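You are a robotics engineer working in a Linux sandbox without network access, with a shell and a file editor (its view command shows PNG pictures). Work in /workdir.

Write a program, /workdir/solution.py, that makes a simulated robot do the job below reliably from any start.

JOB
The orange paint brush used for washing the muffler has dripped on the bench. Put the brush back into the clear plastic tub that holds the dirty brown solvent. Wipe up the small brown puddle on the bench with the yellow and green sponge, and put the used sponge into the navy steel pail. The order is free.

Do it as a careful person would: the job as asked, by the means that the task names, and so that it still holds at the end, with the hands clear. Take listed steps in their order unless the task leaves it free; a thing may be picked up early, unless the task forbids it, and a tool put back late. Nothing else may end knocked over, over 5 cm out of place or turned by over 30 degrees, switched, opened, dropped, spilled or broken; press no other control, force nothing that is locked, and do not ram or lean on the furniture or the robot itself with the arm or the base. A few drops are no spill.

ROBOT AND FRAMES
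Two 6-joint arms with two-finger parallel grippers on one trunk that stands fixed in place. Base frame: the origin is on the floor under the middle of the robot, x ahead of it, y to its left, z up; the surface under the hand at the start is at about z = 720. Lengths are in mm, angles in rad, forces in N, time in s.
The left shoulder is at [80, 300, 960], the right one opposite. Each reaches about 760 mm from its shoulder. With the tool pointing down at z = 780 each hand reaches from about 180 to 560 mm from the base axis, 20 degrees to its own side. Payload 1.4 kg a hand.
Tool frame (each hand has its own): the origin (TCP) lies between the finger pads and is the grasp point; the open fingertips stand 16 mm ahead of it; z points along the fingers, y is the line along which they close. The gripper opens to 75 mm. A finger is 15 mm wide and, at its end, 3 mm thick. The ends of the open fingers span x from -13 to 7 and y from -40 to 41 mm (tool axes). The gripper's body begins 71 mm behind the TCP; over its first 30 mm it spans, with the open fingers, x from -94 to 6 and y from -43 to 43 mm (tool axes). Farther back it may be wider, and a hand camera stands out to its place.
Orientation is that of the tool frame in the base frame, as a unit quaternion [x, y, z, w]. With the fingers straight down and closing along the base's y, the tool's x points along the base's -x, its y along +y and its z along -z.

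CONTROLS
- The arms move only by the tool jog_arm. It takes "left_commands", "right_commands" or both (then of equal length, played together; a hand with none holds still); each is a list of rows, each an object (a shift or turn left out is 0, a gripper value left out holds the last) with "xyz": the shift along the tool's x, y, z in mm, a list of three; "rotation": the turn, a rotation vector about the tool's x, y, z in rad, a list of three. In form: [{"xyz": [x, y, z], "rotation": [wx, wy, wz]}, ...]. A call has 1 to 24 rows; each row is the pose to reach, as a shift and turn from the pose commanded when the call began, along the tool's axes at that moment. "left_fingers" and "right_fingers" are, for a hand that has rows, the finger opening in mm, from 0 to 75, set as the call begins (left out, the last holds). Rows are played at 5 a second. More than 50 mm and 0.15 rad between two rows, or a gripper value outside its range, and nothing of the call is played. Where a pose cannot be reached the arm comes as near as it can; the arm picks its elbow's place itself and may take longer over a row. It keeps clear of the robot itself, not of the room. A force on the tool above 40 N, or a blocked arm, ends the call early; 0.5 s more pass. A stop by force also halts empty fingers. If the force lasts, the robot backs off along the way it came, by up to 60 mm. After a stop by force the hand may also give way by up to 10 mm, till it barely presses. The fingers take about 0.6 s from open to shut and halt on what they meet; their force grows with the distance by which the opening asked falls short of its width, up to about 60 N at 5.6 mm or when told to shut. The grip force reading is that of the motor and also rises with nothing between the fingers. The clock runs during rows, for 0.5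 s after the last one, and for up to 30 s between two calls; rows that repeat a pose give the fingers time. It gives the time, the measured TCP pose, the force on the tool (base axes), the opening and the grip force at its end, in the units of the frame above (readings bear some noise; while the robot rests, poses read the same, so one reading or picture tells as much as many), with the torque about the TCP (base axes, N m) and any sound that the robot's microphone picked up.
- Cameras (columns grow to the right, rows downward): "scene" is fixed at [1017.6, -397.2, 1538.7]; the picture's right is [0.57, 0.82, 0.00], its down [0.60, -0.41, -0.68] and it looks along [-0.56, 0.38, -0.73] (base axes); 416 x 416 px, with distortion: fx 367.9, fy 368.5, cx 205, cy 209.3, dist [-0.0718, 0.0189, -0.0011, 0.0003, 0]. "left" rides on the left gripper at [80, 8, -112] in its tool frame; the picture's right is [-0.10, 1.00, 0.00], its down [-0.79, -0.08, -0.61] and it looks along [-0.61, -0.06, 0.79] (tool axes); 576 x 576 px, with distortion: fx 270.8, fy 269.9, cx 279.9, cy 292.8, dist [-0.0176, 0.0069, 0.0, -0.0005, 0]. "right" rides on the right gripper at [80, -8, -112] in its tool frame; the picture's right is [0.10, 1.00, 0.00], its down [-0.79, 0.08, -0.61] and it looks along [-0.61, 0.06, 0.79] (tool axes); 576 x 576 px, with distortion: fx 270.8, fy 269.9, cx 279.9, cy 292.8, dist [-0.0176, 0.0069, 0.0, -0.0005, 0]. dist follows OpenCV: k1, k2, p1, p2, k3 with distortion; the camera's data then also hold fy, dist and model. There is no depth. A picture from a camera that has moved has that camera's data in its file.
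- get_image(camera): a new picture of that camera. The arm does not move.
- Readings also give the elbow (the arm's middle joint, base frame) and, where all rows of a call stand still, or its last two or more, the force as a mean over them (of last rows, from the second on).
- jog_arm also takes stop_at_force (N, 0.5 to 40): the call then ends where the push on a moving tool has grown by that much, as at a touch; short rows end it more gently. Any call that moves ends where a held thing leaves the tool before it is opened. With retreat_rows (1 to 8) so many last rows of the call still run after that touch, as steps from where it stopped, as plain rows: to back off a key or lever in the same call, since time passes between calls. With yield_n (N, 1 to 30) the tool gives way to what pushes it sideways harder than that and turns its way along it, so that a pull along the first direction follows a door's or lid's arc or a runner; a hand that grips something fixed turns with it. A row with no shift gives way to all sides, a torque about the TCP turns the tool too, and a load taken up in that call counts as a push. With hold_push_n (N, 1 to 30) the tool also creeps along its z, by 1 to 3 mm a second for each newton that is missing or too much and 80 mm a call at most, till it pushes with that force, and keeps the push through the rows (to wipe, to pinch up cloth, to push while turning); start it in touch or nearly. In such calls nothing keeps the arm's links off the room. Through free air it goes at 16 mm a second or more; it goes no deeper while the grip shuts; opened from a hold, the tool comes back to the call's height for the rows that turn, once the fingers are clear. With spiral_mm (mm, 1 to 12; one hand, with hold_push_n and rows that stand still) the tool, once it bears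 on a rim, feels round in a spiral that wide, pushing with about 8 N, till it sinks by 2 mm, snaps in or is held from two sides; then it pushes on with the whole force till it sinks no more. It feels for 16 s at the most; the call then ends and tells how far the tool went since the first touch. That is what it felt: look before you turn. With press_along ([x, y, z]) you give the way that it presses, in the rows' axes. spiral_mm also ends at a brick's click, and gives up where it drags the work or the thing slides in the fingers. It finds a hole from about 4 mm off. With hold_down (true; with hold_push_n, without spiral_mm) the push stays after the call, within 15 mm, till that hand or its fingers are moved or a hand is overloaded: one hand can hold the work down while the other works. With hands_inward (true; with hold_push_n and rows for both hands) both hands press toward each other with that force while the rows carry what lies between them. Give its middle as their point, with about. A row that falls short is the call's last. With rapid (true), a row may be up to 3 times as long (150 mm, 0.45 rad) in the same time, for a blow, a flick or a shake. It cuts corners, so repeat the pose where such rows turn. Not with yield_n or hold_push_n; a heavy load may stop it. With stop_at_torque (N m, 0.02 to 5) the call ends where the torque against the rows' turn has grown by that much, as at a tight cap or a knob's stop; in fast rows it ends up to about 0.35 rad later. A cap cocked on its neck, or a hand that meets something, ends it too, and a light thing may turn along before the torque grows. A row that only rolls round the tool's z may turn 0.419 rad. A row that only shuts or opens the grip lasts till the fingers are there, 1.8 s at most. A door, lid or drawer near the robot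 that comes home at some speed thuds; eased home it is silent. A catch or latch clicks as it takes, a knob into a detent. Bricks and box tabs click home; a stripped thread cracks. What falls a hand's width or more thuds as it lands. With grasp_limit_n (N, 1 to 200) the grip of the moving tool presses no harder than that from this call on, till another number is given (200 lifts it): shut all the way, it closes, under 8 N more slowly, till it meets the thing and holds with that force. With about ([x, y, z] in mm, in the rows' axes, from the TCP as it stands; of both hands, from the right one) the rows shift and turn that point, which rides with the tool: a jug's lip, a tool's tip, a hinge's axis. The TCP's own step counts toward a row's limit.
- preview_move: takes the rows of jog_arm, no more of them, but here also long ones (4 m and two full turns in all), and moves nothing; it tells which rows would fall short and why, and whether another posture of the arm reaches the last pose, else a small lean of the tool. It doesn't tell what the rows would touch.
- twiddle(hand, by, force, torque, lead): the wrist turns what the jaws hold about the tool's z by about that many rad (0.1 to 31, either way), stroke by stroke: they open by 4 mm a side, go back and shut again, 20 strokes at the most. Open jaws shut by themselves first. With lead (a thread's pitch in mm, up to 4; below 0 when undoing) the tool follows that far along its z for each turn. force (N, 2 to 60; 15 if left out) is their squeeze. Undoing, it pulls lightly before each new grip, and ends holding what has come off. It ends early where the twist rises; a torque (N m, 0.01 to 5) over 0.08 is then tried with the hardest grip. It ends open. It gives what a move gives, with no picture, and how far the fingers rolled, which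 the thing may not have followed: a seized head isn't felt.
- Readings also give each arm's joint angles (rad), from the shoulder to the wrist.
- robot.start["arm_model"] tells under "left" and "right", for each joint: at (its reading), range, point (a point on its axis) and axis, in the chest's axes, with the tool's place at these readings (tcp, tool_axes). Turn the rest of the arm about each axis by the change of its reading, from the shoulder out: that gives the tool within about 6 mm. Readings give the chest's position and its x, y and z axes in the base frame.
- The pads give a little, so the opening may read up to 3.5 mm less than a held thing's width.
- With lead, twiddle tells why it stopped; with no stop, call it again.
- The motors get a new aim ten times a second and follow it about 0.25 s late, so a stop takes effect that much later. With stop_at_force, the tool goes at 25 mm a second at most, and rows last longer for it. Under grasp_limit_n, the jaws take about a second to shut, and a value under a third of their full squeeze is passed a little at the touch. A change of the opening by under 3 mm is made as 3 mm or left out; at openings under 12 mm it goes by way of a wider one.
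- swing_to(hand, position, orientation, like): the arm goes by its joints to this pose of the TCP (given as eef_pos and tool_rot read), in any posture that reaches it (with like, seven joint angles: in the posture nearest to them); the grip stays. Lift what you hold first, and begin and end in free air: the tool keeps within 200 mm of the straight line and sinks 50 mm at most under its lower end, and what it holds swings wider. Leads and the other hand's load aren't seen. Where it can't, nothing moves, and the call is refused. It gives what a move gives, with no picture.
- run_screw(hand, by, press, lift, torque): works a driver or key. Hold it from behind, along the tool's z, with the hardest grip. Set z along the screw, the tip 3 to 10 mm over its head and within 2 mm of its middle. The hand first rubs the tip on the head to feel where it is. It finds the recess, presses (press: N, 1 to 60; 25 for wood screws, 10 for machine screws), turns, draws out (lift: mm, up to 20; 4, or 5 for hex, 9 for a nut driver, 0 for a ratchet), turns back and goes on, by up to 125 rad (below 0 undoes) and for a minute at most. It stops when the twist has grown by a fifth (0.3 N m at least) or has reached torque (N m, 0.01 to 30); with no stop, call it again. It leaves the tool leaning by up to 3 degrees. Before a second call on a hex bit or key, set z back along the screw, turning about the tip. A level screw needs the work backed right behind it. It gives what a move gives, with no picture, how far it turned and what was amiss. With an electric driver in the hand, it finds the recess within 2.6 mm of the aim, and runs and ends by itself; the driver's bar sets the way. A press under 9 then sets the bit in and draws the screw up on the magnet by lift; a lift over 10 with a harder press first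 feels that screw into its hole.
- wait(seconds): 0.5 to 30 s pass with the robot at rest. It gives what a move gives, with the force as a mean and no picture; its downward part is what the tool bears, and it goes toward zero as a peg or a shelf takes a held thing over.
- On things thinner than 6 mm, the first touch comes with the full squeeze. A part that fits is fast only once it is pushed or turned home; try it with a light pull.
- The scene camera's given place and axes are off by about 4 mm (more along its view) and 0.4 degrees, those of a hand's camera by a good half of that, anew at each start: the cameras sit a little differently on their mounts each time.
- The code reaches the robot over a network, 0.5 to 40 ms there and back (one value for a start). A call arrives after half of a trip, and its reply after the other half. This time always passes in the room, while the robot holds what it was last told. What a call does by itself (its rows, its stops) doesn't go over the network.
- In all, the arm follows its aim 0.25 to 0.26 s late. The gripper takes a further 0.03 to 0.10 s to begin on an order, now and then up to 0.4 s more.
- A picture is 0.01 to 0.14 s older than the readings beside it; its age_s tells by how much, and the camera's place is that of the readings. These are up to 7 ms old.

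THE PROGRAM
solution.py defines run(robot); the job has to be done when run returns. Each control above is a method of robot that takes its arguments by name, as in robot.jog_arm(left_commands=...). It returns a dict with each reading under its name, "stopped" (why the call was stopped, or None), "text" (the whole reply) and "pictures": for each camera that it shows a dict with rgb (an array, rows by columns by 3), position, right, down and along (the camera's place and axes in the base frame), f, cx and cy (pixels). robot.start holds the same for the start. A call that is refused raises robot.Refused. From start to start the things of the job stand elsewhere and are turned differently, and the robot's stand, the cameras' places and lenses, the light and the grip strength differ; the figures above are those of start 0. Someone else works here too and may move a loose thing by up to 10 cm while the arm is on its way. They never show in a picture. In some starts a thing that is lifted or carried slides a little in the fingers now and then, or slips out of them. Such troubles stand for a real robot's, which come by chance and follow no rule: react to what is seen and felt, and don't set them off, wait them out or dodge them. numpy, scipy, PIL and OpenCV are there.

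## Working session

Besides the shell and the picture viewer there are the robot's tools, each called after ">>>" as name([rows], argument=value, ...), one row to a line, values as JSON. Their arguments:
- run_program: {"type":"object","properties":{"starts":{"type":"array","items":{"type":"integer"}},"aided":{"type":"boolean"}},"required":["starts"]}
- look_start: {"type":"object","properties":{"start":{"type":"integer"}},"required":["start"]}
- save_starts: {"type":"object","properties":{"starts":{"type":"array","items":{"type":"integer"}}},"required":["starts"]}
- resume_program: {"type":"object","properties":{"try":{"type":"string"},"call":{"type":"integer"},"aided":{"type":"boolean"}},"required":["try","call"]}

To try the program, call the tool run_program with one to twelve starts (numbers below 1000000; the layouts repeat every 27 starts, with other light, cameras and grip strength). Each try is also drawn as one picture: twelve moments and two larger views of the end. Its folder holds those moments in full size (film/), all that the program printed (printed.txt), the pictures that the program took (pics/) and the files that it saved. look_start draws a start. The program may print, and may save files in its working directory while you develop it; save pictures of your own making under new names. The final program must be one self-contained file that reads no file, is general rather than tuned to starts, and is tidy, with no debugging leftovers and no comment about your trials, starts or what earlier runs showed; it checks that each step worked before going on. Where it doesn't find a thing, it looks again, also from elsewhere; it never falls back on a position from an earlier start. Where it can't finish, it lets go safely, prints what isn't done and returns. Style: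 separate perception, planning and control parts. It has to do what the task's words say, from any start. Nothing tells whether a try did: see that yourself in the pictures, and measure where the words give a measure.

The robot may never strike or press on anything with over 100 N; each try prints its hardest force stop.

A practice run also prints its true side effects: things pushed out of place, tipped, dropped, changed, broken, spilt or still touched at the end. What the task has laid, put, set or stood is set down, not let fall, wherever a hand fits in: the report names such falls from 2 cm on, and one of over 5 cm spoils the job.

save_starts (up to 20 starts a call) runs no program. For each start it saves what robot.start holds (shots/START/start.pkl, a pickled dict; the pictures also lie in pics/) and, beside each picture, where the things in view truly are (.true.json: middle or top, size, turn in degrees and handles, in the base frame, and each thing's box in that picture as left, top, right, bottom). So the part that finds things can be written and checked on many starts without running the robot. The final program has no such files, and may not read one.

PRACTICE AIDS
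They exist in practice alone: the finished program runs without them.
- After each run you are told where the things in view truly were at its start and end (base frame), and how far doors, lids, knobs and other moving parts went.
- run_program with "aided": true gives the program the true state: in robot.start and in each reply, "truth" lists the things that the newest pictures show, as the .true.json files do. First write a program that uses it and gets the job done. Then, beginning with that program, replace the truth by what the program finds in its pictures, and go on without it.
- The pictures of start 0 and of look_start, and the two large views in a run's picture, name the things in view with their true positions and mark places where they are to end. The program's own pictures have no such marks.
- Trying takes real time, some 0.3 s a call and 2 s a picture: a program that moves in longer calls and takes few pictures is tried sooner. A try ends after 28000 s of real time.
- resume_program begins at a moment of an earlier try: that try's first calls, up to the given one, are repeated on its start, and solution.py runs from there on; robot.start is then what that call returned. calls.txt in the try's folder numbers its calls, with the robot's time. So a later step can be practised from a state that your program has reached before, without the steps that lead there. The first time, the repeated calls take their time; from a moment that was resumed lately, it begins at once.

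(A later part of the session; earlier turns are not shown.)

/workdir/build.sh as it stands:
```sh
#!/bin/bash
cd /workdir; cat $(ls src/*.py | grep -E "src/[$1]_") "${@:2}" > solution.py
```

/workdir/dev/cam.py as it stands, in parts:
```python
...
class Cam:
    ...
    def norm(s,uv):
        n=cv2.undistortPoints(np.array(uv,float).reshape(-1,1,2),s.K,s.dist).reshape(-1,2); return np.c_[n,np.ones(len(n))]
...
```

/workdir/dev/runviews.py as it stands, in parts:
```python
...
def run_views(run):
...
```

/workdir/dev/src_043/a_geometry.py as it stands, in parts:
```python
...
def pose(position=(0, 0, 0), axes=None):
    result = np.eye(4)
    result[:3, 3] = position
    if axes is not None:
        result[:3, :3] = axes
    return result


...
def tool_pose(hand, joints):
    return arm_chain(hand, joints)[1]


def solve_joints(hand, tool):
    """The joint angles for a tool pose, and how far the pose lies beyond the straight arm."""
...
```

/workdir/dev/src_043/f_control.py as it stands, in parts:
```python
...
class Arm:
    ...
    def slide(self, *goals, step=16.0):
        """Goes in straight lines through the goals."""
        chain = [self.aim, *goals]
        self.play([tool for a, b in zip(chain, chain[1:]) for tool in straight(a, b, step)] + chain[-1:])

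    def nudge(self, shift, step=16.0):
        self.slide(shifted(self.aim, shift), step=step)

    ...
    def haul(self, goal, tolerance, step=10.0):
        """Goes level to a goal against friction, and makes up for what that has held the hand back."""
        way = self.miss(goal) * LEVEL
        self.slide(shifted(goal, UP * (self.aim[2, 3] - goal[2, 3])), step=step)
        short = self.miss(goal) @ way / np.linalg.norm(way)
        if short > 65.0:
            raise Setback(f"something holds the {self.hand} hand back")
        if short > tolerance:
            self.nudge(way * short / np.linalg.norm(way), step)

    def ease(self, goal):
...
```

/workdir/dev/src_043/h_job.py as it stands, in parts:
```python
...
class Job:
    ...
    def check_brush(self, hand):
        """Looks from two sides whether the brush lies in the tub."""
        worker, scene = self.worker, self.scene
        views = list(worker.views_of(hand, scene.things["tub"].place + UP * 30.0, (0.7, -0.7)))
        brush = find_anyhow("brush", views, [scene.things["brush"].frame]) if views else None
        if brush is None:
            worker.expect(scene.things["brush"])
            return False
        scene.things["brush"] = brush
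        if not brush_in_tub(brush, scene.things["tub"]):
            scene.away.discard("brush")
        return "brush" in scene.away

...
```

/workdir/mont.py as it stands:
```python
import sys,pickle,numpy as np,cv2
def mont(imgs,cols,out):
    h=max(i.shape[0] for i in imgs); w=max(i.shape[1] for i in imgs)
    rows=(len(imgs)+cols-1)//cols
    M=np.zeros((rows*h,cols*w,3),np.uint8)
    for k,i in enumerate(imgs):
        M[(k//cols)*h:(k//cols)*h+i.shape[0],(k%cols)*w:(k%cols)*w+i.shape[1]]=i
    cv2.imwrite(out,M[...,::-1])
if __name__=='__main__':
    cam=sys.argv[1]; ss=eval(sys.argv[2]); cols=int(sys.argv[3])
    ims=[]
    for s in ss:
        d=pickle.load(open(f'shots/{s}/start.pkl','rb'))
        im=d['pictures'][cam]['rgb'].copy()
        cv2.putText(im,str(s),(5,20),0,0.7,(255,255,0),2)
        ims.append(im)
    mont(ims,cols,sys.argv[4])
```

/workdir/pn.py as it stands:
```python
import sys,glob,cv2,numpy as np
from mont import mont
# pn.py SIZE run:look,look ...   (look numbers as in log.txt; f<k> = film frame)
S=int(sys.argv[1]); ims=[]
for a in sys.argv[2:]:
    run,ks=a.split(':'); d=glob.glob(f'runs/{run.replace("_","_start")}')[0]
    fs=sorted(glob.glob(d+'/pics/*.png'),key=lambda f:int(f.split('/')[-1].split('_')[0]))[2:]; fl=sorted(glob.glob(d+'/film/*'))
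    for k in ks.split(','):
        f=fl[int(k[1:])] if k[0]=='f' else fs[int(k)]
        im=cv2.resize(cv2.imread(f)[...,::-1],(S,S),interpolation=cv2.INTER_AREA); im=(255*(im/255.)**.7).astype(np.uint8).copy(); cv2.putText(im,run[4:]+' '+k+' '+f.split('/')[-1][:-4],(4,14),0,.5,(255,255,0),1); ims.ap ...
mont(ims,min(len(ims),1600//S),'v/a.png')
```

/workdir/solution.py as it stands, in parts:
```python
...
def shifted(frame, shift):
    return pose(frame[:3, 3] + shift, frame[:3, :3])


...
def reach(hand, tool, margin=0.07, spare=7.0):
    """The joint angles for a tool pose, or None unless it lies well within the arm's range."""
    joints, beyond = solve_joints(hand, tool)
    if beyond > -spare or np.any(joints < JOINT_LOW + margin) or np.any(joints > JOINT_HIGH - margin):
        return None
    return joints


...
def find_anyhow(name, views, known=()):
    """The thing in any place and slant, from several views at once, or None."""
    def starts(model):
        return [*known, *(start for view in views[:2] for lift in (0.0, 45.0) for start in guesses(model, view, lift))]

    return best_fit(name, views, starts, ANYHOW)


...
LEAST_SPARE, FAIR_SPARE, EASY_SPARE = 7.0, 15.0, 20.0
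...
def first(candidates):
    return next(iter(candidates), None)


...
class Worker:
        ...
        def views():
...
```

```bash
cd /workdir && cat src/e_tasks.py
```

```text
# ======================================================================================
# Planning: grasps, places to lay things, wiping strokes and moves of the pail
# ======================================================================================

PAD = np.array([-3.0, 0.0, FINGERTIP])
STRAIGHT_DOWN = 32.0
BRUSH_NECK = -11.0
OPENING = {"brush": 50.0, "sponge": FULL_OPENING}
TUB_OPENING, HOOK_OPENING = 42.0, 30.0
GENTLE_FALL, MOST_FALL = 18.0, 42.0
HARD_GRASP = 6.0
LEAST_SPARE, FAIR_SPARE, EASY_SPARE = 7.0, 15.0, 20.0


class Scene:
    """What is known of the bench. Things that are away are held or put away; lost ones must be found anew."""

    def __init__(self):
        self.things, self.puddle, self.bench, self.pail_home = {}, None, None, None
        self.away, self.lost = set(), set(MODELS)

    def note(self, found):
        """Takes a sighting in, unless a better one is at hand. Returns whether it is believed."""
        name = found.model.name
        if name in self.lost:
            self.things[name] = found
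            if found.firm:
                self.lost.discard(name)
            return True
        last = self.things[name]
        agrees = found.model is last.model and found.apart(last) < 12.0 + 2 * found.error
        if found.error < max(last.error + 1.0, 3.5) if agrees else found.firm:
            self.things[name] = found
        return agrees or found.firm

    def imagine(self, model, frame):
        """The scene as it would be with one thing elsewhere."""
        other = copy.copy(self)
        other.things = {**self.things, model.name: Sighting(model, frame)}
        return other

    def obstacles(self, without=None, hollow=None):
        shapes = [CHEST]
        for name, thing in self.things.items():
            if name == without:
                continue
            if name == "pail":
                shapes.append(Drum(thing.frame, hollow == name))
            elif name == "tub":
                shapes.append(Basin(thing.frame) if hollow == name else
                              Block(shifted(thing.frame, UP * TUB_SIZE[2] / 2), TUB_SIZE + (4.0, 4.0, 0.0)))
            else:
                shapes.append(Block(thing.frame, thing.size))
        return shapes


def first(candidates):
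    return next(iter(candidates), None)


def cost_of(move):
    return math.inf if move is None else move.cost


def heading(yaw):
    return np.array([math.cos(yaw), math.sin(yaw), 0.0])


def leaning_out(hand, point, lean, roll=0.0):
    """Tool axes that lean away from the hand's shoulder."""
    return turn("z", bearing(hand, point)) @ turn("y", -lean) @ downward(roll)


def tips_at(point, axes):
    """The tool pose with the middle of the fingertips at a point."""
    return pose(np.asarray(point, float) - axes @ PAD, axes)


def held_as(thing, tool):
    """The thing in the tool's axes, once the fingers have centred it."""
    frame = inverse(tool) @ thing.frame
    across = np.array([0.0, math.copysign(1.0, frame[1, 1]), 0.0])
    along = frame[:3, 0] * (1, 0, 1) / math.hypot(frame[0, 0], frame[2, 0])
    axes = np.column_stack([along, across, np.cross(along, across)])
    return Sighting(thing.model, pose(frame[:3, 3] * (1, 0, 1), axes))


def parking_pose(hand):
    return pose((320.0, 340.0 * SIDE[hand], 925.0), downward(0.0, 0.15))


def survey_poses(hand):
    side = SIDE[hand]
    for x, y, z, yaw, lean in ((400, 190, 930, -1.0, 0.1), (440, 60, 950, 0.5, 0.25), (380, 60, 930, -0.3, 0.1),
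                               (330, 330, 930, 0.4, 0.3), (500, 260, 940, 0.0, 0.6), (300, 90, 920, -1.2, 0.0)):
        place = (x, y * side, z)
        tool = pose(place, downward(yaw * side, lean))
        if reach(hand, tool) is None:
            tool = pose(place, leaning_out(hand, place, max(lean, 0.25), yaw * side - bearing(hand, place)))
        yield tool


def overlook(shape, point, scene, roll=0.0, distance=270.0):
    """A pose from which the hand's camera has a free view of a point."""
    for lean, extra in itertools.product(np.radians(range(0, 61, 10)), (0.0, 40.0, 80.0)):
        axes = leaning_out(shape.hand, point, lean, roll)
        sight = axes @ ((-0.05, 0.0, 1.0) if len(shape.load) else (-0.24, 0.0, 0.97))
        tool = pose(point - sight * (distance + extra) - axes @ (80.0, 0.0, -112.0), axes)
        if shape.room(tool, scene.obstacles() + [Floor()]) > 30.0:
            return tool
    return None


def hover(shape, tool, height, obstacles):
    """A pose that high over another, drawn back toward the shoulder as far as reach and room require."""
    back = -heading(bearing(shape.hand, tool[:3, 3]))
    poses = (shifted(tool, UP * height * share + back * way) for share in (1.0, 0.7) for way in (0, 15, 30, 50, 75))
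    return first(above for above in poses if shape.room(above, obstacles, spare=4.0) > 8.0)


def can_set_down(shape, tool, obstacles, margin, height=STRAIGHT_DOWN, spare=FAIR_SPARE):
    """Whether the hand can come straight down to a pose, with so much of the arm's length to spare."""
    return all(shape.room(shifted(tool, UP * rise), obstacles, spare - less) > margin
               for rise, less in ((0.0, 0.0), (height, 4.0), (height / 2, 4.0)))


class Move:
    """A hand's pose at work, reached straight down from rise above it, and the path that it follows from there."""

    def __init__(self, hand, tool, opening, rise=STRAIGHT_DOWN, path=(), cost=0.0, held=None):
        self.hand, self.tool, self.opening, self.rise = hand, tool, opening, rise
        self.path, self.cost, self.held = list(path), cost, held

    def carried(self, motion):
        """The same move on a thing that has made this motion."""
        other = copy.copy(self)
        other.tool, other.path = motion @ self.tool, [motion @ tool for tool in self.path]
        return other


def strain(hand, tool):
    """The cost of a pose close to the straight arm, which neither holds its place nor feels forces well."""
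    return max(solve_joints(hand, tool)[1] + EASY_SPARE, 0.0) / 5.0


def grasps(hand, thing, scene, offsets, depth, leans, flips=(0.0, math.pi)):
    """Feasible grasps, the easiest first. offsets maps places along the thing, seen from the camera, to costs."""
    options = []
    for flip, lean, side in itertools.product(flips, leans, (0, -6, 6, -12, 12)):
        axes = downward(flip, math.radians(lean), math.radians(side))
        for offset, cost in offsets(flip).items():
            tool = thing.frame @ tips_at((offset, 0.0, thing.size[2] / 2 - depth + abs(side) * 0.3), axes)
            options.append((cost + abs(lean - leans[0]) / 10 + abs(side) / 3 + strain(hand, tool), tool))
    opening = OPENING[thing.model.name]
    shape = HandShape(hand, opening)
    obstacles = scene.obstacles(thing.model.name, hollow="tub" if thing.model.name == "brush" else None)
    for cost, tool in sorted(options, key=lambda option: option[0]):
        if can_set_down(shape, tool, obstacles, 6.0, spare=LEAST_SPARE):
            yield Move(hand, tool, opening, cost=cost, held=held_as(thing, tool))


def brush_grasps(hand, brush, scene, flips=(0.0, math.pi)):
    return grasps(hand, brush, scene, lambda flip: {BRUSH_NECK - 3.0 * math.cos(flip): 0.0, 35.0: 3.0, -45.0: 5.0},
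                  brush.size[2] - 1.0, [0, *range(-20, 0, 5), *range(5, 55, 5)], flips)


def wiping_grasps(hand, sponge, scene):
    end = sponge.size[0] / 2 - 21.0
    return grasps(hand, sponge, scene, lambda flip: {0.0: 0.0, -end / 2: 1.2, end / 2: 1.2, -end: 3.0, end: 3.0},
                  21.0, [0, *range(-20, 0, 5), *range(5, 50, 5)])


def sponge_hardness(sponge, scene):
    """The cost of the easiest grasp of the sponge by either hand."""
    return min(cost_of(first(wiping_grasps(hand, sponge, scene))) for hand in HANDS)


def pail_grasps(hand, sponge, scene):
    """Shallow grasps that leave the sponge under the gripper's body, so that it reaches far into the pail."""
    end = sponge.size[0] / 2 - 22.0

    def offsets(flip):
        return {-end * math.cos(flip): 0.0, -end * math.cos(flip) / 2: 0.7, 0.0: 2.0}

    return grasps(hand, sponge, scene, offsets, 20.0, [0, -10, -5, 5, 10, 15, 20, 25, 30])


def plan_tub(hand, held, scene):
    """The move that leans the brush in the tub, bristles in the solvent and handle on the rim."""
    shape, tub, rise = HandShape(hand, TUB_OPENING), scene.things["tub"], TUB_SIZE[2] + 20.0
    obstacles = scene.obstacles("brush", hollow="tub")
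    for askew, roll in itertools.product(np.radians([0, -10, 10, -18, 18]), (0, -10, 10, -20, 20)):
        tip = np.array([64.0 - 12.0 * abs(askew), 62.0 * math.tan(askew), 4.0 + abs(roll) * 0.2])
        slope = math.atan2(TUB_SIZE[2] - tip[2], (tip[0] + TUB_SIZE[0] / 2 - 4.0) / math.cos(askew))
        axes = turn("z", askew) @ turn("y", slope) @ turn("x", math.radians(roll))
        brush = pose(tip - axes @ (held.size * (0.5, 0.0, -0.5)), axes)
        tools = [tub.frame @ pose(axes=turn("z", end)) @ brush @ inverse(held.frame) for end in (0.0, math.pi)]
        for tool in sorted(tools, key=lambda tool: abs(solve_joints(hand, tool)[0][5])):
            if can_set_down(shape, tool, obstacles, 6.0, rise):
                return Move(hand, tool, TUB_OPENING, rise)
    return None


def brush_for_tub(hand, brush, scene):
    """A grasp from which the brush can go into the tub, if possible also when it comes to sit tilted in the fingers."""
    def serves(grasp, tolerance):
        frames = (pose(axes=turn("y", tilt)) @ grasp.held.frame for tilt in (tolerance, -tolerance))
        return all(plan_tub(hand, Sighting(brush.model, frame), scene) for frame in frames)

    options = list(itertools.takewhile(lambda grasp: grasp.cost <= 4.0, brush_grasps(hand, brush, scene, flips=(0.0,))))
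    return first(grasp for tolerance in (0.16, 0.08, 0.0) for grasp in options if serves(grasp, tolerance))


def brush_grasp(hand, scene):
    """A grasp by which that hand can put the brush into the tub, or else the easiest of either hand."""
    brush = scene.things["brush"]
    easiest = (first(brush_grasps(each, brush, scene)) for each in HANDS)
    return brush_for_tub(hand, brush, scene) or min(easiest, key=cost_of)


def resting_places(model, scene, others=()):
    """Free places between the hands, the handiest first."""
    outline = box_balls(-model.size / 2, model.size / 2, 30.0)
    outline = outline[outline[:, 2] < -1.0]
    obstacles = scene.obstacles(model.name) + list(others)
    puddle = np.zeros((0, 2)) if scene.puddle is None else scene.puddle[::7]
    places = []
    for x, y, yaw in itertools.product(range(300, 541, 20), range(-120, 121, 30), range(0, 360, 15)):
        frame = flat_pose(x, y, math.radians(yaw), model.rest)
        balls = moved(frame, outline)
        edge, room = scene.bench.margin(balls).min(), clearance(balls, obstacles)
        if edge < 8.0 or room < 15.0:
            continue
        wet = np.min(rectangle_distance((puddle - (x, y)) @ frame[:2, :2], model.size[:2] / 2), initial=99.0)
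        far = max(np.linalg.norm(arm_base(hand)[:2] - (x, y)) for hand in HANDS)
        places.append((max(far, 450.0) + 2 * max(45.0 - edge, 0) + max(70.0 - room, 0) + 400.0 * (wet < 6.0)
                       + max(25.0 - wet, 0), frame))
    return [frame for _, frame in sorted(places, key=lambda place: place[0])]


def plan_resting(hand, held, scene, serves, others=()):
    """The tool pose that lays a held thing where serves(frame) holds, or None."""
    shape = HandShape(hand, OPENING[held.model.name], held)
    obstacles = scene.obstacles(held.model.name)
    places = resting_places(held.model, scene, others)
    within_reach = (frame for margin in (12.0, 5.0) for frame in places
                    if can_set_down(shape, frame @ inverse(held.frame), obstacles, margin))
    frame = first(frame for frame in itertools.islice(within_reach, 150) if serves(frame))
    return None if frame is None else frame @ inverse(held.frame)


def drag_move(hand, sponge, way, obstacles):
    """The tips of the shut fingers on the sponge's top, so far back that friction on the bench does not tip it over.

    The hand is rolled on its side, so that neither the fingers' broad roots nor its body come close to anything.
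    """
    shape, along = HandShape(hand, 0.0), way / np.linalg.norm(way)
    top = sponge.place + UP * sponge.size[2] / 2

    def inside(points):
        return -rectangle_distance(apply(inverse(sponge.frame), points)[:, :2], sponge.size[:2] / 2).max()

    def pressing(point, turned, lean, roll):
        axes = downward(bearing(hand, top) + math.radians(turned), math.radians(lean)) @ turn("z", math.radians(roll))
        return pose(point - axes @ (PAD + (0.0, math.copysign(3.0, roll), 0.0)), axes)

    def free(tool):
        return can_set_down(shape, shifted(tool, -UP * 6.0), obstacles, 6.0)

    backs = [back for back in (20.0, 14.0, 26.0) if inside([top + along * (1.3 * sponge.size[2] - back)]) >= 4.0]
    for lean, back, turned, roll in itertools.product(range(10, 65, 5), backs, (0, 12, -12, 25, -25), (90, -90)):
        start = pressing(top - along * back, turned, lean, roll)
        if inside(apply(start, [PAD + (x, 0.0, 0.0) for x in (-8.0, 8.0)])) < 6.0 or not free(start):
            continue
        for last_lean in (*range(10, lean, 5), lean):
            end = pressing(top - along * back + way, turned, last_lean, roll)
            if all(free(between(start, end, share)) for share in (1.0, 0.7, 0.35)):
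                return Move(hand, start, 0.0, path=[end])
    return None


def plan_drag(sponge, scene):
    """The move that slides the sponge to where it is easier to grasp, even if it ends a little off that place."""
    outline = box_balls(-sponge.size / 2, sponge.size / 2, 20.0)
    obstacles = scene.obstacles("sponge")
    snug = min(14.0, clearance(moved(sponge.frame, outline), obstacles) - 2.0)
    options = []
    for hand, swerve, length in itertools.product(HANDS, np.radians(range(-180, 180, 15)), (35, 50, 65, 85, 110)):
        way = -length * heading(bearing(hand, sponge.place) + swerve)
        path = [moved(shifted(sponge.frame, way * share), outline) for share in (0.3, 0.65, 1.0)]
        if min(clearance(balls, obstacles) for balls in path) > snug and scene.bench.margin(path[-1]).min() > 15.0:
            far = np.linalg.norm((sponge.place + way - arm_base(hand))[:2])
            options.append((swerve ** 2 + (far + length) / 100, hand, way))
    best, least, hardness = None, math.inf, sponge_hardness(sponge, scene)
    for cost, hand, way in sorted(options, key=lambda option: option[0]):
        limit = min(least, cost + hardness)
        move = drag_move(hand, sponge, way, obstacles) if cost < limit else None
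        for yaw in yaw_of(sponge.frame) + np.arange(4) * math.pi / 2:
            if move is not None and cost < limit:
                end = Sighting(sponge.model, shifted(sponge.frame, way + 14.0 * heading(yaw)))
                cost += min(sponge_hardness(end, scene), 14.0) / 4
        if move is not None and cost < limit:
            best, least = move, cost
    return best


class WipingPlan:
    """Strokes that lead a held sponge over as much of the puddle as there is room for."""

    LANES, SPOTS = np.arange(-72.0, 73.0, 6.0), np.arange(-80.0, 81.0, 8.0)
    MARGIN, SOFTNESS, SPARE, SHORTEST = 11.0, 7.0, 10.0, 5

    def __init__(self, hand, held, scene, puddle):
        self.hand, self.held, self.middle = hand, held, puddle.mean(axis=0)
        self.shape, self.obstacles = HandShape(hand, 45.0, held), scene.obstacles("sponge", hollow="tub")
        self.shape.load[:, 3] = -self.SOFTNESS
        self.rooms, self.strokes = {}, []
        left = puddle - self.middle
        while len(left) > 0 and len(self.strokes) < 5:
            stroke, worth = self._best_stroke(left)
            if stroke is None:
                break
            self.strokes.append(stroke)
            left = left[worth == 0]
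        self.left, self.share = left + self.middle, 1.0 - len(left) / len(puddle)

    def is_free(self, stroke, scene):
        obstacles = scene.obstacles("sponge", hollow="tub")
        return all(self.shape.room(between(stroke.tool, stroke.path[0], share), obstacles, 0.0) > 3.0
                   for share in (0.0, 0.5, 1.0))

    def _tool(self, yaw, lane, spot):
        return flat_pose(*self.middle, yaw, self.held.model.rest) @ pose((lane, spot, 0.0)) @ inverse(self.held.frame)

    def _room(self, *place):
        if place not in self.rooms:
            self.rooms[place] = self.shape.room(self._tool(*place), self.obstacles, self.SPARE)
        return self.rooms[place]

    def _worth(self, points, lane, low, high):
        """How surely a stroke wipes each point: not at all close to the sponge's edge, fully well inside it."""
        depth = -rectangle_distance(points - (lane, (low + high) / 2), (self.held.size[0] / 2, (high - low) / 2 + 22.0))
        return np.where(depth > 7.0, np.minimum(0.5 + depth / 50.0, 1.0), 0.0)

    def _best_stroke(self, points):
        options = []
        for yaw in np.radians(range(0, 360, 15)):
            local = points @ turn("z", yaw)[:2, :2]
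            centre, half = (local[:, 1].max() + local[:, 1].min()) / 2, max(np.ptp(local[:, 1]) / 2, 36.0)
            spots = self.SPOTS[np.abs(self.SPOTS - centre) <= half + 16.0]
            twisted = 0.02 * abs(solve_joints(self.hand, self._tool(yaw, 0.0, 0.0))[0][5])
            for lane in self.LANES:
                hope = self._worth(local, lane, -200.0, 200.0).mean() * (1.0 - twisted)
                options.append((hope, twisted, yaw, lane, spots, local, centre, half))
        best, best_worth, most = None, None, 0.02
        for hope, twisted, yaw, lane, spots, local, centre, half in sorted(options, key=lambda option: -option[0]):
            if hope <= most + 0.01:
                break
            runs = itertools.groupby(spots, lambda spot: self._room(yaw, lane, spot) > self.MARGIN)
            run = max((list(run) for free, run in runs if free), key=len, default=[])
            while len(run) > 9 and max(centre - run[0], run[-1] - centre) > half:
                run.pop(0 if centre - run[0] > run[-1] - centre else -1)
            if len(run) >= self.SHORTEST:
                worth = self._worth(local, lane, run[0], run[-1])
                merit = worth.mean() * (1.0 - twisted) * min(1.0, 0.8 + len(run) / 45)
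                stroke = self._stroke(yaw, lane, (run[0], run[-1])) if merit > most else None
                if stroke is not None:
                    best, best_worth, most = stroke, worth, merit
        return best, best_worth

    def _stroke(self, yaw, lane, ends):
        """The stroke from its roomier end; where that is tight, the hand comes down from above the tub's rim."""
        start, end = sorted(ends, key=lambda spot: -self._room(yaw, lane, spot))
        tool = self._tool(yaw, lane, start)
        rise = STRAIGHT_DOWN if self._room(yaw, lane, start) > 24.0 else TUB_SIZE[2] + 14.0
        if not can_set_down(self.shape, tool, self.obstacles, self.MARGIN - 3.0, rise, self.SPARE):
            return None
        return Move(self.hand, tool, None, rise, [self._tool(yaw, lane, end)])


def sponge_for_wiping(sponge, scene, puddle):
    """The grasp of either hand that best joins ease with a free run over the puddle, or None."""
    best, least, tried = None, math.inf, set()
    for grasp in heapq.merge(*(wiping_grasps(hand, sponge, scene) for hand in HANDS), key=cost_of):
        if best is not None and grasp.cost > min(least - 0.5, HARD_GRASP + 1.0):
            break
        frame = grasp.held.frame
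        kind = grasp.hand, round(frame[0, 3] / 15.0), round(frame[2, 0] / frame[0, 0] / 0.17)
        if kind not in tried:
            tried.add(kind)
            cost = grasp.cost + 60.0 * (1.0 - WipingPlan(grasp.hand, grasp.held, scene, puddle).share)
            if cost < least:
                best, least = grasp, cost
    return best


def plan_lowering(hand, held, scene):
    """The move down into the pail; its cost is how far the sponge is then from lying on the pail's floor."""
    pail = scene.things["pail"]
    wall, shape = Drum(pail.frame, hollow=True), HandShape(hand, FULL_OPENING, held)
    obstacles = scene.obstacles("sponge", hollow="pail")
    options = []
    for roll, lean, tip, back in itertools.product(range(-100, 101, 20), range(-5, 26, 5), (0, -8), range(20, 51, 5)):
        axes = leaning_out(hand, pail.place, math.radians(lean), math.radians(roll)) @ turn("y", -math.radians(tip))
        tool = pose(pail.place + UP * 400.0 - axes @ (-back, 0.0, -60.0), axes)
        load = moved(tool, shape.load)
        if np.linalg.norm(load[:, :2] - pail.place[:2], axis=1).max() > PAIL_RADIUS - 11.0:
            continue
        to_rim = wall.headroom(moved(tool, np.vstack([shape.fingers, shape.body])), 6.0)
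        bottom = shifted(tool, -UP * min(to_rim, load[:, 2].min() - BENCH - PAIL_FLOOR))
        fall = (bottom @ held.frame)[2, 3] - held.model.rest - PAIL_FLOOR
        if fall < MOST_FALL and reach(hand, bottom) is not None:
            options.append((fall + abs(roll) / 60 + abs(tip) / 4, fall, bottom))
    axis = np.cross(heading(bearing(hand, pail.place)), UP)
    for _, fall, bottom in sorted(options, key=lambda option: option[0])[:60]:
        rise = BENCH + PAIL_HEIGHT + 22.0 - shape.tips(bottom)[:, 2].min()
        pivot = apply(bottom, (-20.0, 0.0, -10.0))
        for extra in (0.0, 0.12, 0.24, 0.36, 0.5):
            way = [pose(pivot + UP * rise * share) @ twist(np.r_[0, 0, 0, axis * extra * max(share - 0.3, 0) / 0.7])
                   @ shifted(bottom, -pivot) for share in np.linspace(1, 0, 9)]
            if all(reach(hand, tool, spare=5.0) is not None for tool in way) and all(
                    clearance(shape.whole(solve_joints(hand, tool)[0]), obstacles) > 4.5 for tool in way):
                return Move(hand, way[0], FULL_OPENING, 0.0, way[1:], fall)
    return None


def sponge_for_pail(hand, sponge, scene, most_fall):
    """A grasp from which the sponge can be lowered that near to the pail's floor."""
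    options = itertools.islice(pail_grasps(hand, sponge, scene), 4)
    return first(grasp for grasp in options if cost_of(plan_lowering(hand, grasp.held, scene)) <= most_fall)


def plan_pail_move(hand, scene, goal):
    """The move that pushes the pail to a place farther out, or draws it by its rim to a nearer one."""
    pail = scene.things["pail"]
    way = (goal - pail.place) * LEVEL
    pushing = way @ heading(bearing(hand, pail.place)) > 0
    facing = way / np.linalg.norm(way) * (1 if pushing else -1)
    opening, slack = (FULL_OPENING, 16.0) if pushing else (HOOK_OPENING, 10.0)
    shape = HandShape(hand, opening)
    wall, obstacles = Drum(pail.frame, hollow=True), scene.obstacles("pail")
    heights = (75.0, 100.0) if pushing else (PAIL_HEIGHT - 28.0, PAIL_HEIGHT - 16.0)
    leans = (*range(50, 76, 5), 40, 30) if pushing else range(25, 81, 5)
    for spare, height, lean in itertools.product((FAIR_SPARE, LEAST_SPARE), heights, leans):
        axes = downward(math.atan2(facing[1], facing[0]), math.radians(lean))
        tool = tips_at(pail.place + UP * height - facing * (PAIL_RADIUS + 25.0 if pushing else 0.0), axes)
        nudge = way / np.linalg.norm(way)
        touch = first(shifted(tool, nudge * gone) for gone in range(100)
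                      if clearance(moved(shifted(tool, nudge * gone), shape.fingers), [wall]) < 0.5)
        start, end = shifted(touch, -nudge * slack), shifted(touch, way + nudge * RIM_OVERHANG * pushing)
        rise = STRAIGHT_DOWN if pushing else PAIL_HEIGHT - height + 20.0
        if can_set_down(shape, start, obstacles + [wall], 2.0, rise, spare) and all(
                can_set_down(shape, between(start, end, share), obstacles, 10.0, rise, spare) for share in (0.5, 1.0)):
            return Move(hand, start, opening, rise, [end])
    return None


def pail_places(hand, scene):
    """Places nearer to the hand's shoulder to which the pail can be drawn."""
    pail, base = scene.things["pail"], arm_base(hand)
    obstacles = scene.obstacles("pail")
    ring = np.column_stack([Pail.RING * PAIL_RADIUS + UP * 15.0, np.zeros(len(Pail.RING))])
    snug = min(20.0, clearance(moved(pail.frame, ring), obstacles) - 2.0)
    for swerve, distance in itertools.product((0, -5, -10, -16, 5), (490.0, 470.0, 510.0, 450.0)):
        place = base + distance * heading(bearing(hand, pail.place) + SIDE[hand] * -math.radians(swerve))
        place[2] = BENCH
        path = [moved(pose(pail.place + (place - pail.place) * share), ring) for share in (0.25, 0.5, 0.75, 1.0)]
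        if (np.linalg.norm(place - pail.place) > 15.0 and scene.bench.margin(path[-1]).min() > 15.0
                and min(clearance(balls, obstacles) for balls in path) > snug
                and plan_pail_move(hand, scene, place) is not None):
            yield place
```

```bash
cd /workdir && cat src/a_geometry.py | sed -n 1,179p; grep -n -B3 -A2 "passed its limit" runs/043_start54025/calls.txt | cut -c1-600 | head -20; ls runs/043_start54025
```

```text
"""Put the brush into the solvent tub, wipe up the puddle, put the sponge into the pail.

Lengths are in mm and angles in rad. Poses are 4 x 4 matrices in the base frame.
The parts are: geometry, perception, planning, control and the job itself.
"""
import contextlib
import copy
import functools
import heapq
import itertools
import math

import cv2
import numpy as np
from scipy.spatial import ConvexHull
from scipy.spatial.transform import Rotation

# ======================================================================================
# Geometry: poses, the arm's kinematics and the sizes of the things
# ======================================================================================

BENCH = 720.0
HANDS = ("left", "right")
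SIDE = {"left": 1.0, "right": -1.0}
UP, LEVEL = np.array([0.0, 0.0, 1.0]), np.array([1.0, 1.0, 0.0])

UPPER_ARM, FOREARM, WRIST_LINK, ELBOW_KINK = 264.0, 252.2, 73.9, 0.24
WRIST_TO_TCP = np.array([44.0, 0.0, 166.5])
JOINT_LOW = np.array([-1.4, -1.0, 0.30, -1.536, -1.536, -2.059])
JOINT_HIGH = np.array([1.4, 2.059, 2.90, 1.536, 1.536, 2.059])
FINGERTIP = 16.0
FULL_OPENING = 75.0

SPONGE_SIZE = np.array([90.0, 60.0, 32.0])
BRUSH_SIZE = np.array([187.0, 28.0, 12.0])
TUB_SIZE = np.array([169.0, 106.0, 58.0])
SOLVENT_LEVEL = 14.0
PAIL_RADIUS, PAIL_HEIGHT, PAIL_FLOOR = 95.0, 150.0, 4.0
RIM_BEAD, RIM_OVERHANG = 3.2, 8.0


def turn(axis, angle):
    """The rotation matrix about the axis "x", "y" or "z"."""
    c, s = math.cos(angle), math.sin(angle)
    if axis == "x":
        return np.array([[1, 0, 0], [0, c, -s], [0, s, c]])
    if axis == "y":
        return np.array([[c, 0, s], [0, 1, 0], [-s, 0, c]])
    return np.array([[c, -s, 0], [s, c, 0], [0, 0, 1]])


def pose(position=(0, 0, 0), axes=None):
    result = np.eye(4)
    result[:3, 3] = position
    if axes is not None:
        result[:3, :3] = axes
    return result


def flat_pose(x, y, yaw, z=BENCH):
    return pose((x, y, z), turn("z", yaw))


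def yaw_of(frame):
    return math.atan2(frame[1, 0], frame[0, 0])


def inverse(frame):
    return pose(-frame[:3, :3].T @ frame[:3, 3], frame[:3, :3].T)


def apply(frame, points):
    return np.asarray(points, float) @ frame[:3, :3].T + frame[:3, 3]


def shifted(frame, shift):
    return pose(frame[:3, 3] + shift, frame[:3, :3])


def twist(vector):
    """The pose for a shift and a rotation vector."""
    return pose(vector[:3], Rotation.from_rotvec(vector[3:]).as_matrix())


def difference(a, b):
    """The shift and rotation vector that lead from pose a to pose b, in the axes of a."""
    step = inverse(a) @ b
    return np.r_[step[:3, 3], cv2.Rodrigues(step[:3, :3])[0].ravel()]


def between(a, b, share):
    return a @ twist(difference(a, b) * share)


def span(a, b):
    """How far two poses are apart: their distance, or the arc of their turn at a radius of 250 mm if that is more."""
    way = difference(a, b)
    return max(np.linalg.norm(way[:3]), 250.0 * np.linalg.norm(way[3:]))


def straight(a, b, step):
    """The poses after a on the straight way to b, no more than a step apart."""
    return [between(a, b, share) for share in np.linspace(0, 1, int(span(a, b) / step) + 2)[1:]]


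def downward(yaw=0.0, lean=0.0, side_lean=0.0):
    """Tool axes with the fingers down, the hand camera facing along yaw, leaning forward."""
    return turn("z", yaw) @ turn("x", side_lean) @ turn("y", math.pi - lean)


def arm_base(hand):
    return np.array([60.0, 300.0 * SIDE[hand], 960.0])


def opposite(hand):
    return HANDS[1 - HANDS.index(hand)]


def nearer_hand(point):
    return "left" if point[1] > 0 else "right"


def bearing(hand, point):
    base = arm_base(hand)
    return math.atan2(point[1] - base[1], point[0] - base[0])


def arm_chain(hand, joints):
    """The shoulder, elbow, forearm end, wrist centre, wrist motor and the tool's pose."""
    yaw, lift, elbow, pitch, swing, roll = joints
    plane = turn("z", yaw)
    angles = np.array([lift, lift + elbow - ELBOW_KINK, lift + elbow + pitch])
    links = np.c_[np.sin(angles), np.zeros(3), np.cos(angles)] * [[UPPER_ARM], [FOREARM], [WRIST_LINK]]
    places = arm_base(hand) + np.cumsum(np.vstack([[20.0, 0, 0], links]), axis=0) @ plane.T
    wrist = plane @ turn("y", angles[2])
    axes = wrist @ turn("x", -swing) @ turn("z", roll)
    return np.vstack([places, places[3] - 68.0 * wrist[:, 0]]), pose(places[3] + axes @ WRIST_TO_TCP, axes)


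def tool_pose(hand, joints):
    return arm_chain(hand, joints)[1]


def solve_joints(hand, tool):
    """The joint angles for a tool pose, and how far the pose lies beyond the straight arm."""
    wrist = tool[:3, 3] - tool[:3, :3] @ WRIST_TO_TCP - arm_base(hand)
    yaw = math.atan2(wrist[1], wrist[0])
    axes = turn("z", -yaw) @ tool[:3, :3]
    swing = math.asin(min(1.0, max(-1.0, axes[1, 2])))
    slope = math.atan2(axes[0, 2], axes[2, 2]) % (2 * math.pi)
    out = math.hypot(wrist[0], wrist[1]) - 20.0 - WRIST_LINK * math.sin(slope)
    up = wrist[2] - WRIST_LINK * math.cos(slope)
    cosine = (out * out + up * up - UPPER_ARM ** 2 - FOREARM ** 2) / (2 * UPPER_ARM * FOREARM)
    bend = math.acos(min(1.0, max(-1.0, cosine)))
    lift = math.atan2(out, up) - math.atan2(FOREARM * math.sin(bend), UPPER_ARM + FOREARM * math.cos(bend))
    rest = (turn("y", slope) @ turn("x", -swing)).T @ axes
    joints = np.array([yaw, lift, bend + ELBOW_KINK, slope - lift - bend - ELBOW_KINK, swing, yaw_of(rest)])
    return joints, math.hypot(out, up) - UPPER_ARM - FOREARM


def reach(hand, tool, margin=0.07, spare=7.0):
    """The joint angles for a tool pose, or None unless it lies well within the arm's range."""
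    joints, beyond = solve_joints(hand, tool)
    if beyond > -spare or np.any(joints < JOINT_LOW + margin) or np.any(joints > JOINT_HIGH - margin):
        return None
    return joints


def box_corners(low, high):
    return np.array(list(itertools.product(*zip(low, high))), float)


def finger_corners(side, opening):
    """The corners of one wedge-shaped finger in the tool's axes: four at its tip, four at its root."""
    tip = [(x, side * (opening / 2 + y), FINGERTIP) for x in (-13.0, 7.0) for y in (0.0, 3.0)]
    root = [(x, side * (opening / 2 + y), -62.0) for x in (-90.0, 7.0) for y in (0.0, 28.0)]
    return np.array(tip + root)


calls.txt
film
film.png
log.txt
pics
printed.txt
solution.py
views.pkl
```

```bash
cd /workdir && python pn.py 530 043_54025:28,30,32 && grep -l "passed its limit" runs/0[34]*/log.txt
```

```text
runs/037_start16223/log.txt
runs/043_start54025/log.txt
```

View /workdir/v/a.png

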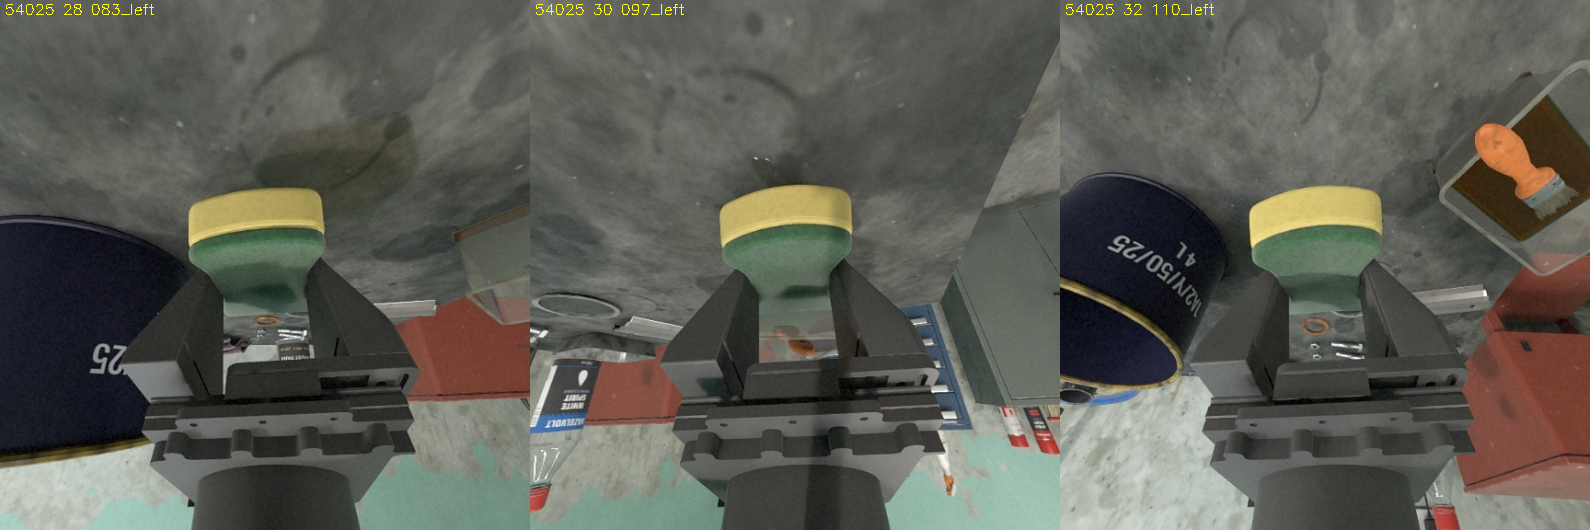

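```bash
cd /workdir && cat > /tmp/t.py <<'EOF'
exec(open('/workdir/dev/runviews.py').read())
V=run_views('043_54025'); v=V[32]; T=tool_pose('left',v.joints); print(T[:3,3],v.joints)
for p in ((438,106,737),(481.7,95.5,738.7),(513,87,724.6),(530,82,724.6),(545,78,724.6),(535,72.5,759)):
    print(p,solve_joints('left',pose(p,T[:3,:3])))
EOF
python /tmp/t.py; sed -n 96,102p runs/043_start54025/calls.txt | cut -c1-400; grep -B3 "passed its limit" runs/037_start16223/log.txt | head -8 | cut -c1-250; sed -n 1,203p src/d_shapes.py
```

```text
[438.35  92.15 766.86] [-0.56  0.86  1.45  0.93  0.4  -1.89]
(438, 106, 737) (array([-0.54,  0.9 ,  1.52,  0.81,  0.41, -1.86]), -102.55530405860276)
(481.7, 95.5, 738.7) (array([-0.51,  1.05,  1.22,  0.96,  0.41, -1.83]), -60.310826403408726)
(513, 87, 724.6) (array([-0.49,  1.22,  0.92,  1.07,  0.41, -1.81]), -29.75268635757658)
(530, 82, 724.6) (array([-0.49,  1.34,  0.68,  1.19,  0.41, -1.8 ]), -12.625226585008761)
(545, 78, 724.6) (array([-0.48,  1.55,  0.24,  1.41,  0.41, -1.79]), 2.3071576494868964)
(535, 72.5, 759) (array([-0.5 ,  1.41,  0.4 ,  1.4 ,  0.41, -1.81]), -1.6512602098097773)
96 134.2 s jog_arm
97 134.2 s get_image
98 136.0 s jog_arm
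99 136.0 s get_image
100 138.5 s jog_arm
101 138.5 s get_image
102 139.9 s jog_arm
    l t183.7 __enter__>lowered>follow>slide n5 R3.9 pos [660.9  17.  769.5] err [ 2.6 -4.9  8.7] F [-0.6, 0.2, 2.4] w 24.5 g 0.0  
    l t185.4 __enter__>lowered>follow>slide n6 R5.7 pos [673.8  12.1 753.6] err [ 14.9 -10.9  31.7] F [-9.2, 4.3, 6.5] w 24.5 g 0.0  
    l t188.3 g>drag_sponge>haul>slide n12 R9.9 pos [599.   19.6 757.1] err [ 43.3 -16.9  35.2] F [6.3, -2.1, 3.5] w 24.5 g 0.1  
    l t190.0 drag_sponge>haul>nudge>slide n6 R8.0 pos [536.9  30.5 732.7] err [0. 0. 0.] F [-0.2, -0.4, -0.9] w 24.5 g 0.1 stopped in row 6 (left hand): the force on the tool passed its limit at 40 N (the readings are from after the stop); the comman
    l t192.1 __exit__>lowered>nudge>slide n8 R5.7 pos [531.8  33.6 785.4] err [ -5.1   3.1 -11.6] F [0.2, 0.5, -2.3] w 24.5 g 0.0  ['stops so far: 1, the hardest at 40 N']
<< drag_sponge EXC Setback the left arm stopped: stopped in row 6 (left hand): the force on the tool passed its limit at 40 N (the readings are from after the stop); the commanded pose is now the measured one
<< wipe_puddle EXC Setback the left arm stopped: stopped in row 6 (left hand): the force on the tool passed its limit at 40 N (the readings are from after the stop); the commanded pose is now the measured one
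# ======================================================================================
# Planning: the shapes of the hand and of the things, and routes clear of them
# ======================================================================================

SAG = 10.0


def box_balls(low, high, spacing=15.0):
    """Points all over a box, as balls (x, y, z, radius) without radius."""
    counts = np.ceil((np.array(high) - low) / spacing).astype(int) + 1
    points = np.array(list(itertools.product(*map(np.linspace, low, high, counts))))
    return np.c_[points, np.zeros(len(points))]


def rod_balls(start, end, radius, count):
    shares = np.linspace(0, 1, count)[:, None]
    return np.append(start, radius) * (1 - shares) + np.append(end, radius) * shares


def moved(frame, balls):
    return np.column_stack([apply(frame, balls[:, :3]), balls[:, 3]])


@functools.lru_cache(maxsize=None)
def finger_balls(opening):
    edges = []
    for side in (1, -1):
        corners = finger_corners(side, opening)
        tips, roots = (np.vstack([end, (end[:2] + end[2:]) / 2]) for end in (corners[:4], corners[4:]))
        edges += [rod_balls(tip, root, 0.0, 9) for tip, root in zip(tips, roots)]
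    return np.vstack(edges)


@functools.lru_cache(maxsize=None)
def palm_balls(hand):
    """The gripper's body with its camera on a stalk."""
    return np.vstack([box_balls((-94, -46, -101), (6, 46, -66), 20.0),
                      rod_balls((-44, 0, -100), (-44, 0, -190), 31.0, 6),
                      rod_balls((-10, 0, -114), (70, 8 * SIDE[hand], -114), 7.0, 10),
                      [(82, 8 * SIDE[hand], -114, 17.0)]])


class HandShape:
    """A hand's fingers, its body and what it holds, as balls in the tool's axes."""

    def __init__(self, hand, opening, held=None):
        self.hand, self.fingers, self.body = hand, finger_balls(round(opening)), palm_balls(hand)
        self.load = np.zeros((0, 4))
        if held is not None:
            self.load = moved(held.frame, box_balls(-held.size / 2, held.size / 2, 20.0))

    def limbs(self, joints):
        """The balls of the hand's body and of the arm, in the base frame."""
        places, tool = arm_chain(self.hand, joints)
        return np.vstack([moved(tool, self.body), rod_balls(places[1], places[2], 40.0, 8),
                          rod_balls(places[2], places[3], 38.0, 3), np.append(places[4], 42.0)])

    def tips(self, tool):
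        return moved(tool, np.vstack([self.fingers, self.load]))

    def whole(self, joints):
        return np.vstack([self.limbs(joints), self.tips(tool_pose(self.hand, joints))])

    def room(self, tool, obstacles, spare=7.0):
        """The clearance at a pose, where fingers and load may touch the bench; negative if it is out of reach."""
        joints = reach(self.hand, tool, spare=spare)
        if joints is None:
            return -math.inf
        return min(clearance(self.limbs(joints), obstacles + [Floor()]) - 4.0, clearance(self.tips(tool), obstacles))


def rectangle_distance(offsets, halves):
    """The signed distance of points from a box about the origin, in any number of dimensions."""
    beyond = np.abs(offsets) - halves
    return np.linalg.norm(np.maximum(beyond, 0), axis=1) + np.minimum(beyond.max(axis=1), 0)


class Obstacle:
    """Something with a signed distance; berth is the clearance that routes like to keep from it."""

    berth = 25.0


class Floor(Obstacle):
    """The bench top."""

    berth = 40.0

    @staticmethod
    def distance(points):
        return points[:, 2] - BENCH


class Block(Obstacle):
    def __init__(self, middle, size):
        self.into, self.halves = inverse(middle), np.array(size) / 2

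    def distance(self, points):
        return rectangle_distance(apply(self.into, points), self.halves)


class Drum(Obstacle):
    """The pail taken as solid, or with hollow, its wall alone."""

    berth = 35.0

    def __init__(self, frame, hollow=False):
        self.middle = frame[:2, 3]
        self.radius, self.half = (PAIL_RADIUS - 1.0, RIM_BEAD) if hollow else (0.0, PAIL_RADIUS + 2.0)

    def beside(self, points):
        return np.abs(np.linalg.norm(points[:, :2] - self.middle, axis=1) - self.radius) - self.half

    def distance(self, points):
        beside, above = self.beside(points), points[:, 2] - BENCH - PAIL_HEIGHT
        return np.hypot(np.maximum(beside, 0), np.maximum(above, 0)) + np.minimum(np.maximum(beside, above), 0)

    def headroom(self, balls, margin):
        """How far balls can sink straight down before one comes within the margin of the rim."""
        depth = (balls[:, 3] + margin) ** 2 - np.maximum(self.beside(balls), 0) ** 2
        over = depth > 0
        return float(np.min(balls[over, 2] - BENCH - PAIL_HEIGHT - np.sqrt(depth[over]), initial=math.inf))


class Basin(Obstacle):
    """The tub's sloping wall."""

    def __init__(self, frame):
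        self.into = inverse(frame)

    def distance(self, points):
        local = apply(self.into, points)
        inset = 3.0 + 6.0 * np.clip(1 - local[:, 2] / TUB_SIZE[2], 0, 1)
        across = rectangle_distance(local[:, :2], TUB_SIZE[:2] / 2) + inset
        return rectangle_distance(np.column_stack([across, local[:, 2]]), (3.0, TUB_SIZE[2]))


class Cluster(Obstacle):
    """Balls, such as those of the other arm."""

    def __init__(self, balls):
        self.balls = balls[balls[:, 3] > 10.0] + (0, 0, 0, 25.0)

    def distance(self, points):
        return (np.linalg.norm(points[:, None] - self.balls[:, :3], axis=2) - self.balls[:, 3]).min(axis=1)


CHEST = Block(pose((0.0, 0.0, 870.0)), (220.0, 800.0, 100.0))


def clearances(balls, obstacles):
    return np.array([np.min(thing.distance(balls[:, :3]) - balls[:, 3], initial=math.inf) for thing in obstacles])


def clearance(balls, obstacles):
    return float(np.min(clearances(balls, obstacles), initial=math.inf))


def joint_steps(start, goal, step=0.05):
    return np.linspace(start, goal, int(np.max(np.abs(goal - start) / (1, 1, 1, 1.5, 1.5, 3)) / step) + 2)


def plan_route(shape, start, goal, obstacles):
    """Joint waypoints from start to goal that keep the arm clear, or None."""
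    def room(joints):
        return clearances(shape.whole(joints) - (0.0, 0.0, SAG, 0.0), obstacles)

    def free(chain, needed):
        steps = [joints for a, b in zip(chain, chain[1:]) for joints in joint_steps(a, b)[1:]]
        return all(np.all(room(joints) >= needed) for joints in steps[::-1])

    def raised(joints, lift, fold):
        return np.clip(joints + (0, -lift, fold, 0, 0, 0), JOINT_LOW + 0.1, JOINT_HIGH - 0.1)

    ends = np.minimum(room(start), room(goal))
    for share in (1.0, 0.5):
        needed = np.minimum(share * np.array([thing.berth for thing in obstacles]), ends - 4.0)
        if free([start, goal], needed):
            return [goal]
        for lift, fold in itertools.product((0.1, 0.2, 0.32, 0.45, 0.65, 0.9), (0.0, 0.25, -0.25, 0.5)):
            first, middle, last = (raised(joints, lift, fold) for joints in (start, (start + goal) / 2, goal))
            for stops in ([middle], [first], [last], [first, last]):
                if free([start] + stops + [goal], needed):
                    return stops + [goal]
    return None


def split_route(shape, start, route, pail):
    """The route in stages: short ones where the hand draws near to the pail below its rim."""
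    chain = [start] + route
    stages, gone, last = [[]], 0.0, shape.whole(start)
    for joints in (joints for a, b in zip(chain, chain[1:]) for joints in joint_steps(a, b, 0.03)[1:]):
        balls = shape.whole(joints)
        gone += float(np.linalg.norm(balls - last, axis=1).max())
        last = balls
        low = balls[balls[:, 2] - balls[:, 3] < BENCH + PAIL_HEIGHT + 10.0]
        if pail is not None and gone > 60.0 and np.any(Drum(pail.frame).beside(low) - low[:, 3] < 100.0):
            stages.append([])
            gone = 0.0
        stages[-1].append(joints)
    return [stage for stage in stages if stage]
```

```bash
cd /workdir && python - <<'EOF'
p='src/f_control.py'; s=open(p).read()
old='''        if short > tolerance:
            self.nudge(way * short / np.linalg.norm(way), step)
'''
new='''        aims = (shifted(self.aim, way * length / np.linalg.norm(way)) for length in np.arange(short, tolerance, -4.0))
        aim = first(tool for tool in aims if reach(self.hand, tool, 0.0, LEAST_SPARE) is not None)
        if aim is not None:
            self.slide(aim, step=step)
'''
assert old in s; s=s.replace(old,new)
s=s.replace('"""Goes level to a goal against friction, and makes up for what that has held the hand back."""','"""Goes level to a goal against friction and, within its reach, makes up for what that has held it back."""')
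open(p,'w').write(s)
p='src/h_job.py'; s=open(p).read()
old='''        brush = find_anyhow("brush", views, [scene.things["brush"].frame]) if views else None
'''
new='''        fits = (find_anyhow("brush", some, [scene.things["brush"].frame]) for some in (views, views[:1], views[1:]))
        brush = first(filter(None, fits))
'''
assert old in s; s=s.replace(old,new)
s=s.replace('"""Looks from two sides whether the brush lies in the tub."""','"""Looks from two sides whether the brush lies in the tub; where the pictures disagree, one has to do."""')
open(p,'w').write(s)
EOF
awk 'length>120{print FILENAME": "FNR}' src/*.py; cat dev/fk.sh; ./build.sh a-h; python - <<'EOF'
import sys; sys.path.insert(0,'/workdir')
import solution as S, numpy as np
print(S.find_anyhow('brush',[],[np.eye(4)]))
EOF
time dev/fk.sh 108 161 /tmp/fk.out; tail -5 /tmp/fk.out
```

```text
#!/bin/bash
# fk.sh FIRST LAST OUT : each seed with a time limit, two at a time
cd /workdir; seq $1 $2 | OMP_NUM_THREADS=1 xargs -P2 -I{} sh -c 'timeout 100 python3 dev/fake.py {} {} || echo {} TIMEOUT' > $3 2>&1
None
157 L22 ok take4 lean1 wipe2 lay2 move2 lowe1 fall 7 pail off 9 8s   
159 L24 ok take3 lean1 wipe1 lay1 move2 lowe1 fall 8 pail off 7 2s   
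160 L25 ok take3 lean1 wipe1 lay1 move2 lowe1 fall 7 pail off 10 2s   
161 L26 ok take4 lay2 lean1 wipe1 move2 lowe1 fall 7 pail off 12 2s   
158 L23 ok take4 lay2 lean1 drag1 wipe1 move2 lowe1 fall 9 pail off 11 27s   
real	2m17.923s
user	4m13.021s
sys	0m1.597s
```

```bash
cd /workdir && grep -c " ok " /tmp/fk.out; grep -v " ok " /tmp/fk.out; ./build.sh a-h dev/dbg.py; python -c "import solution"
```

```text
54
```

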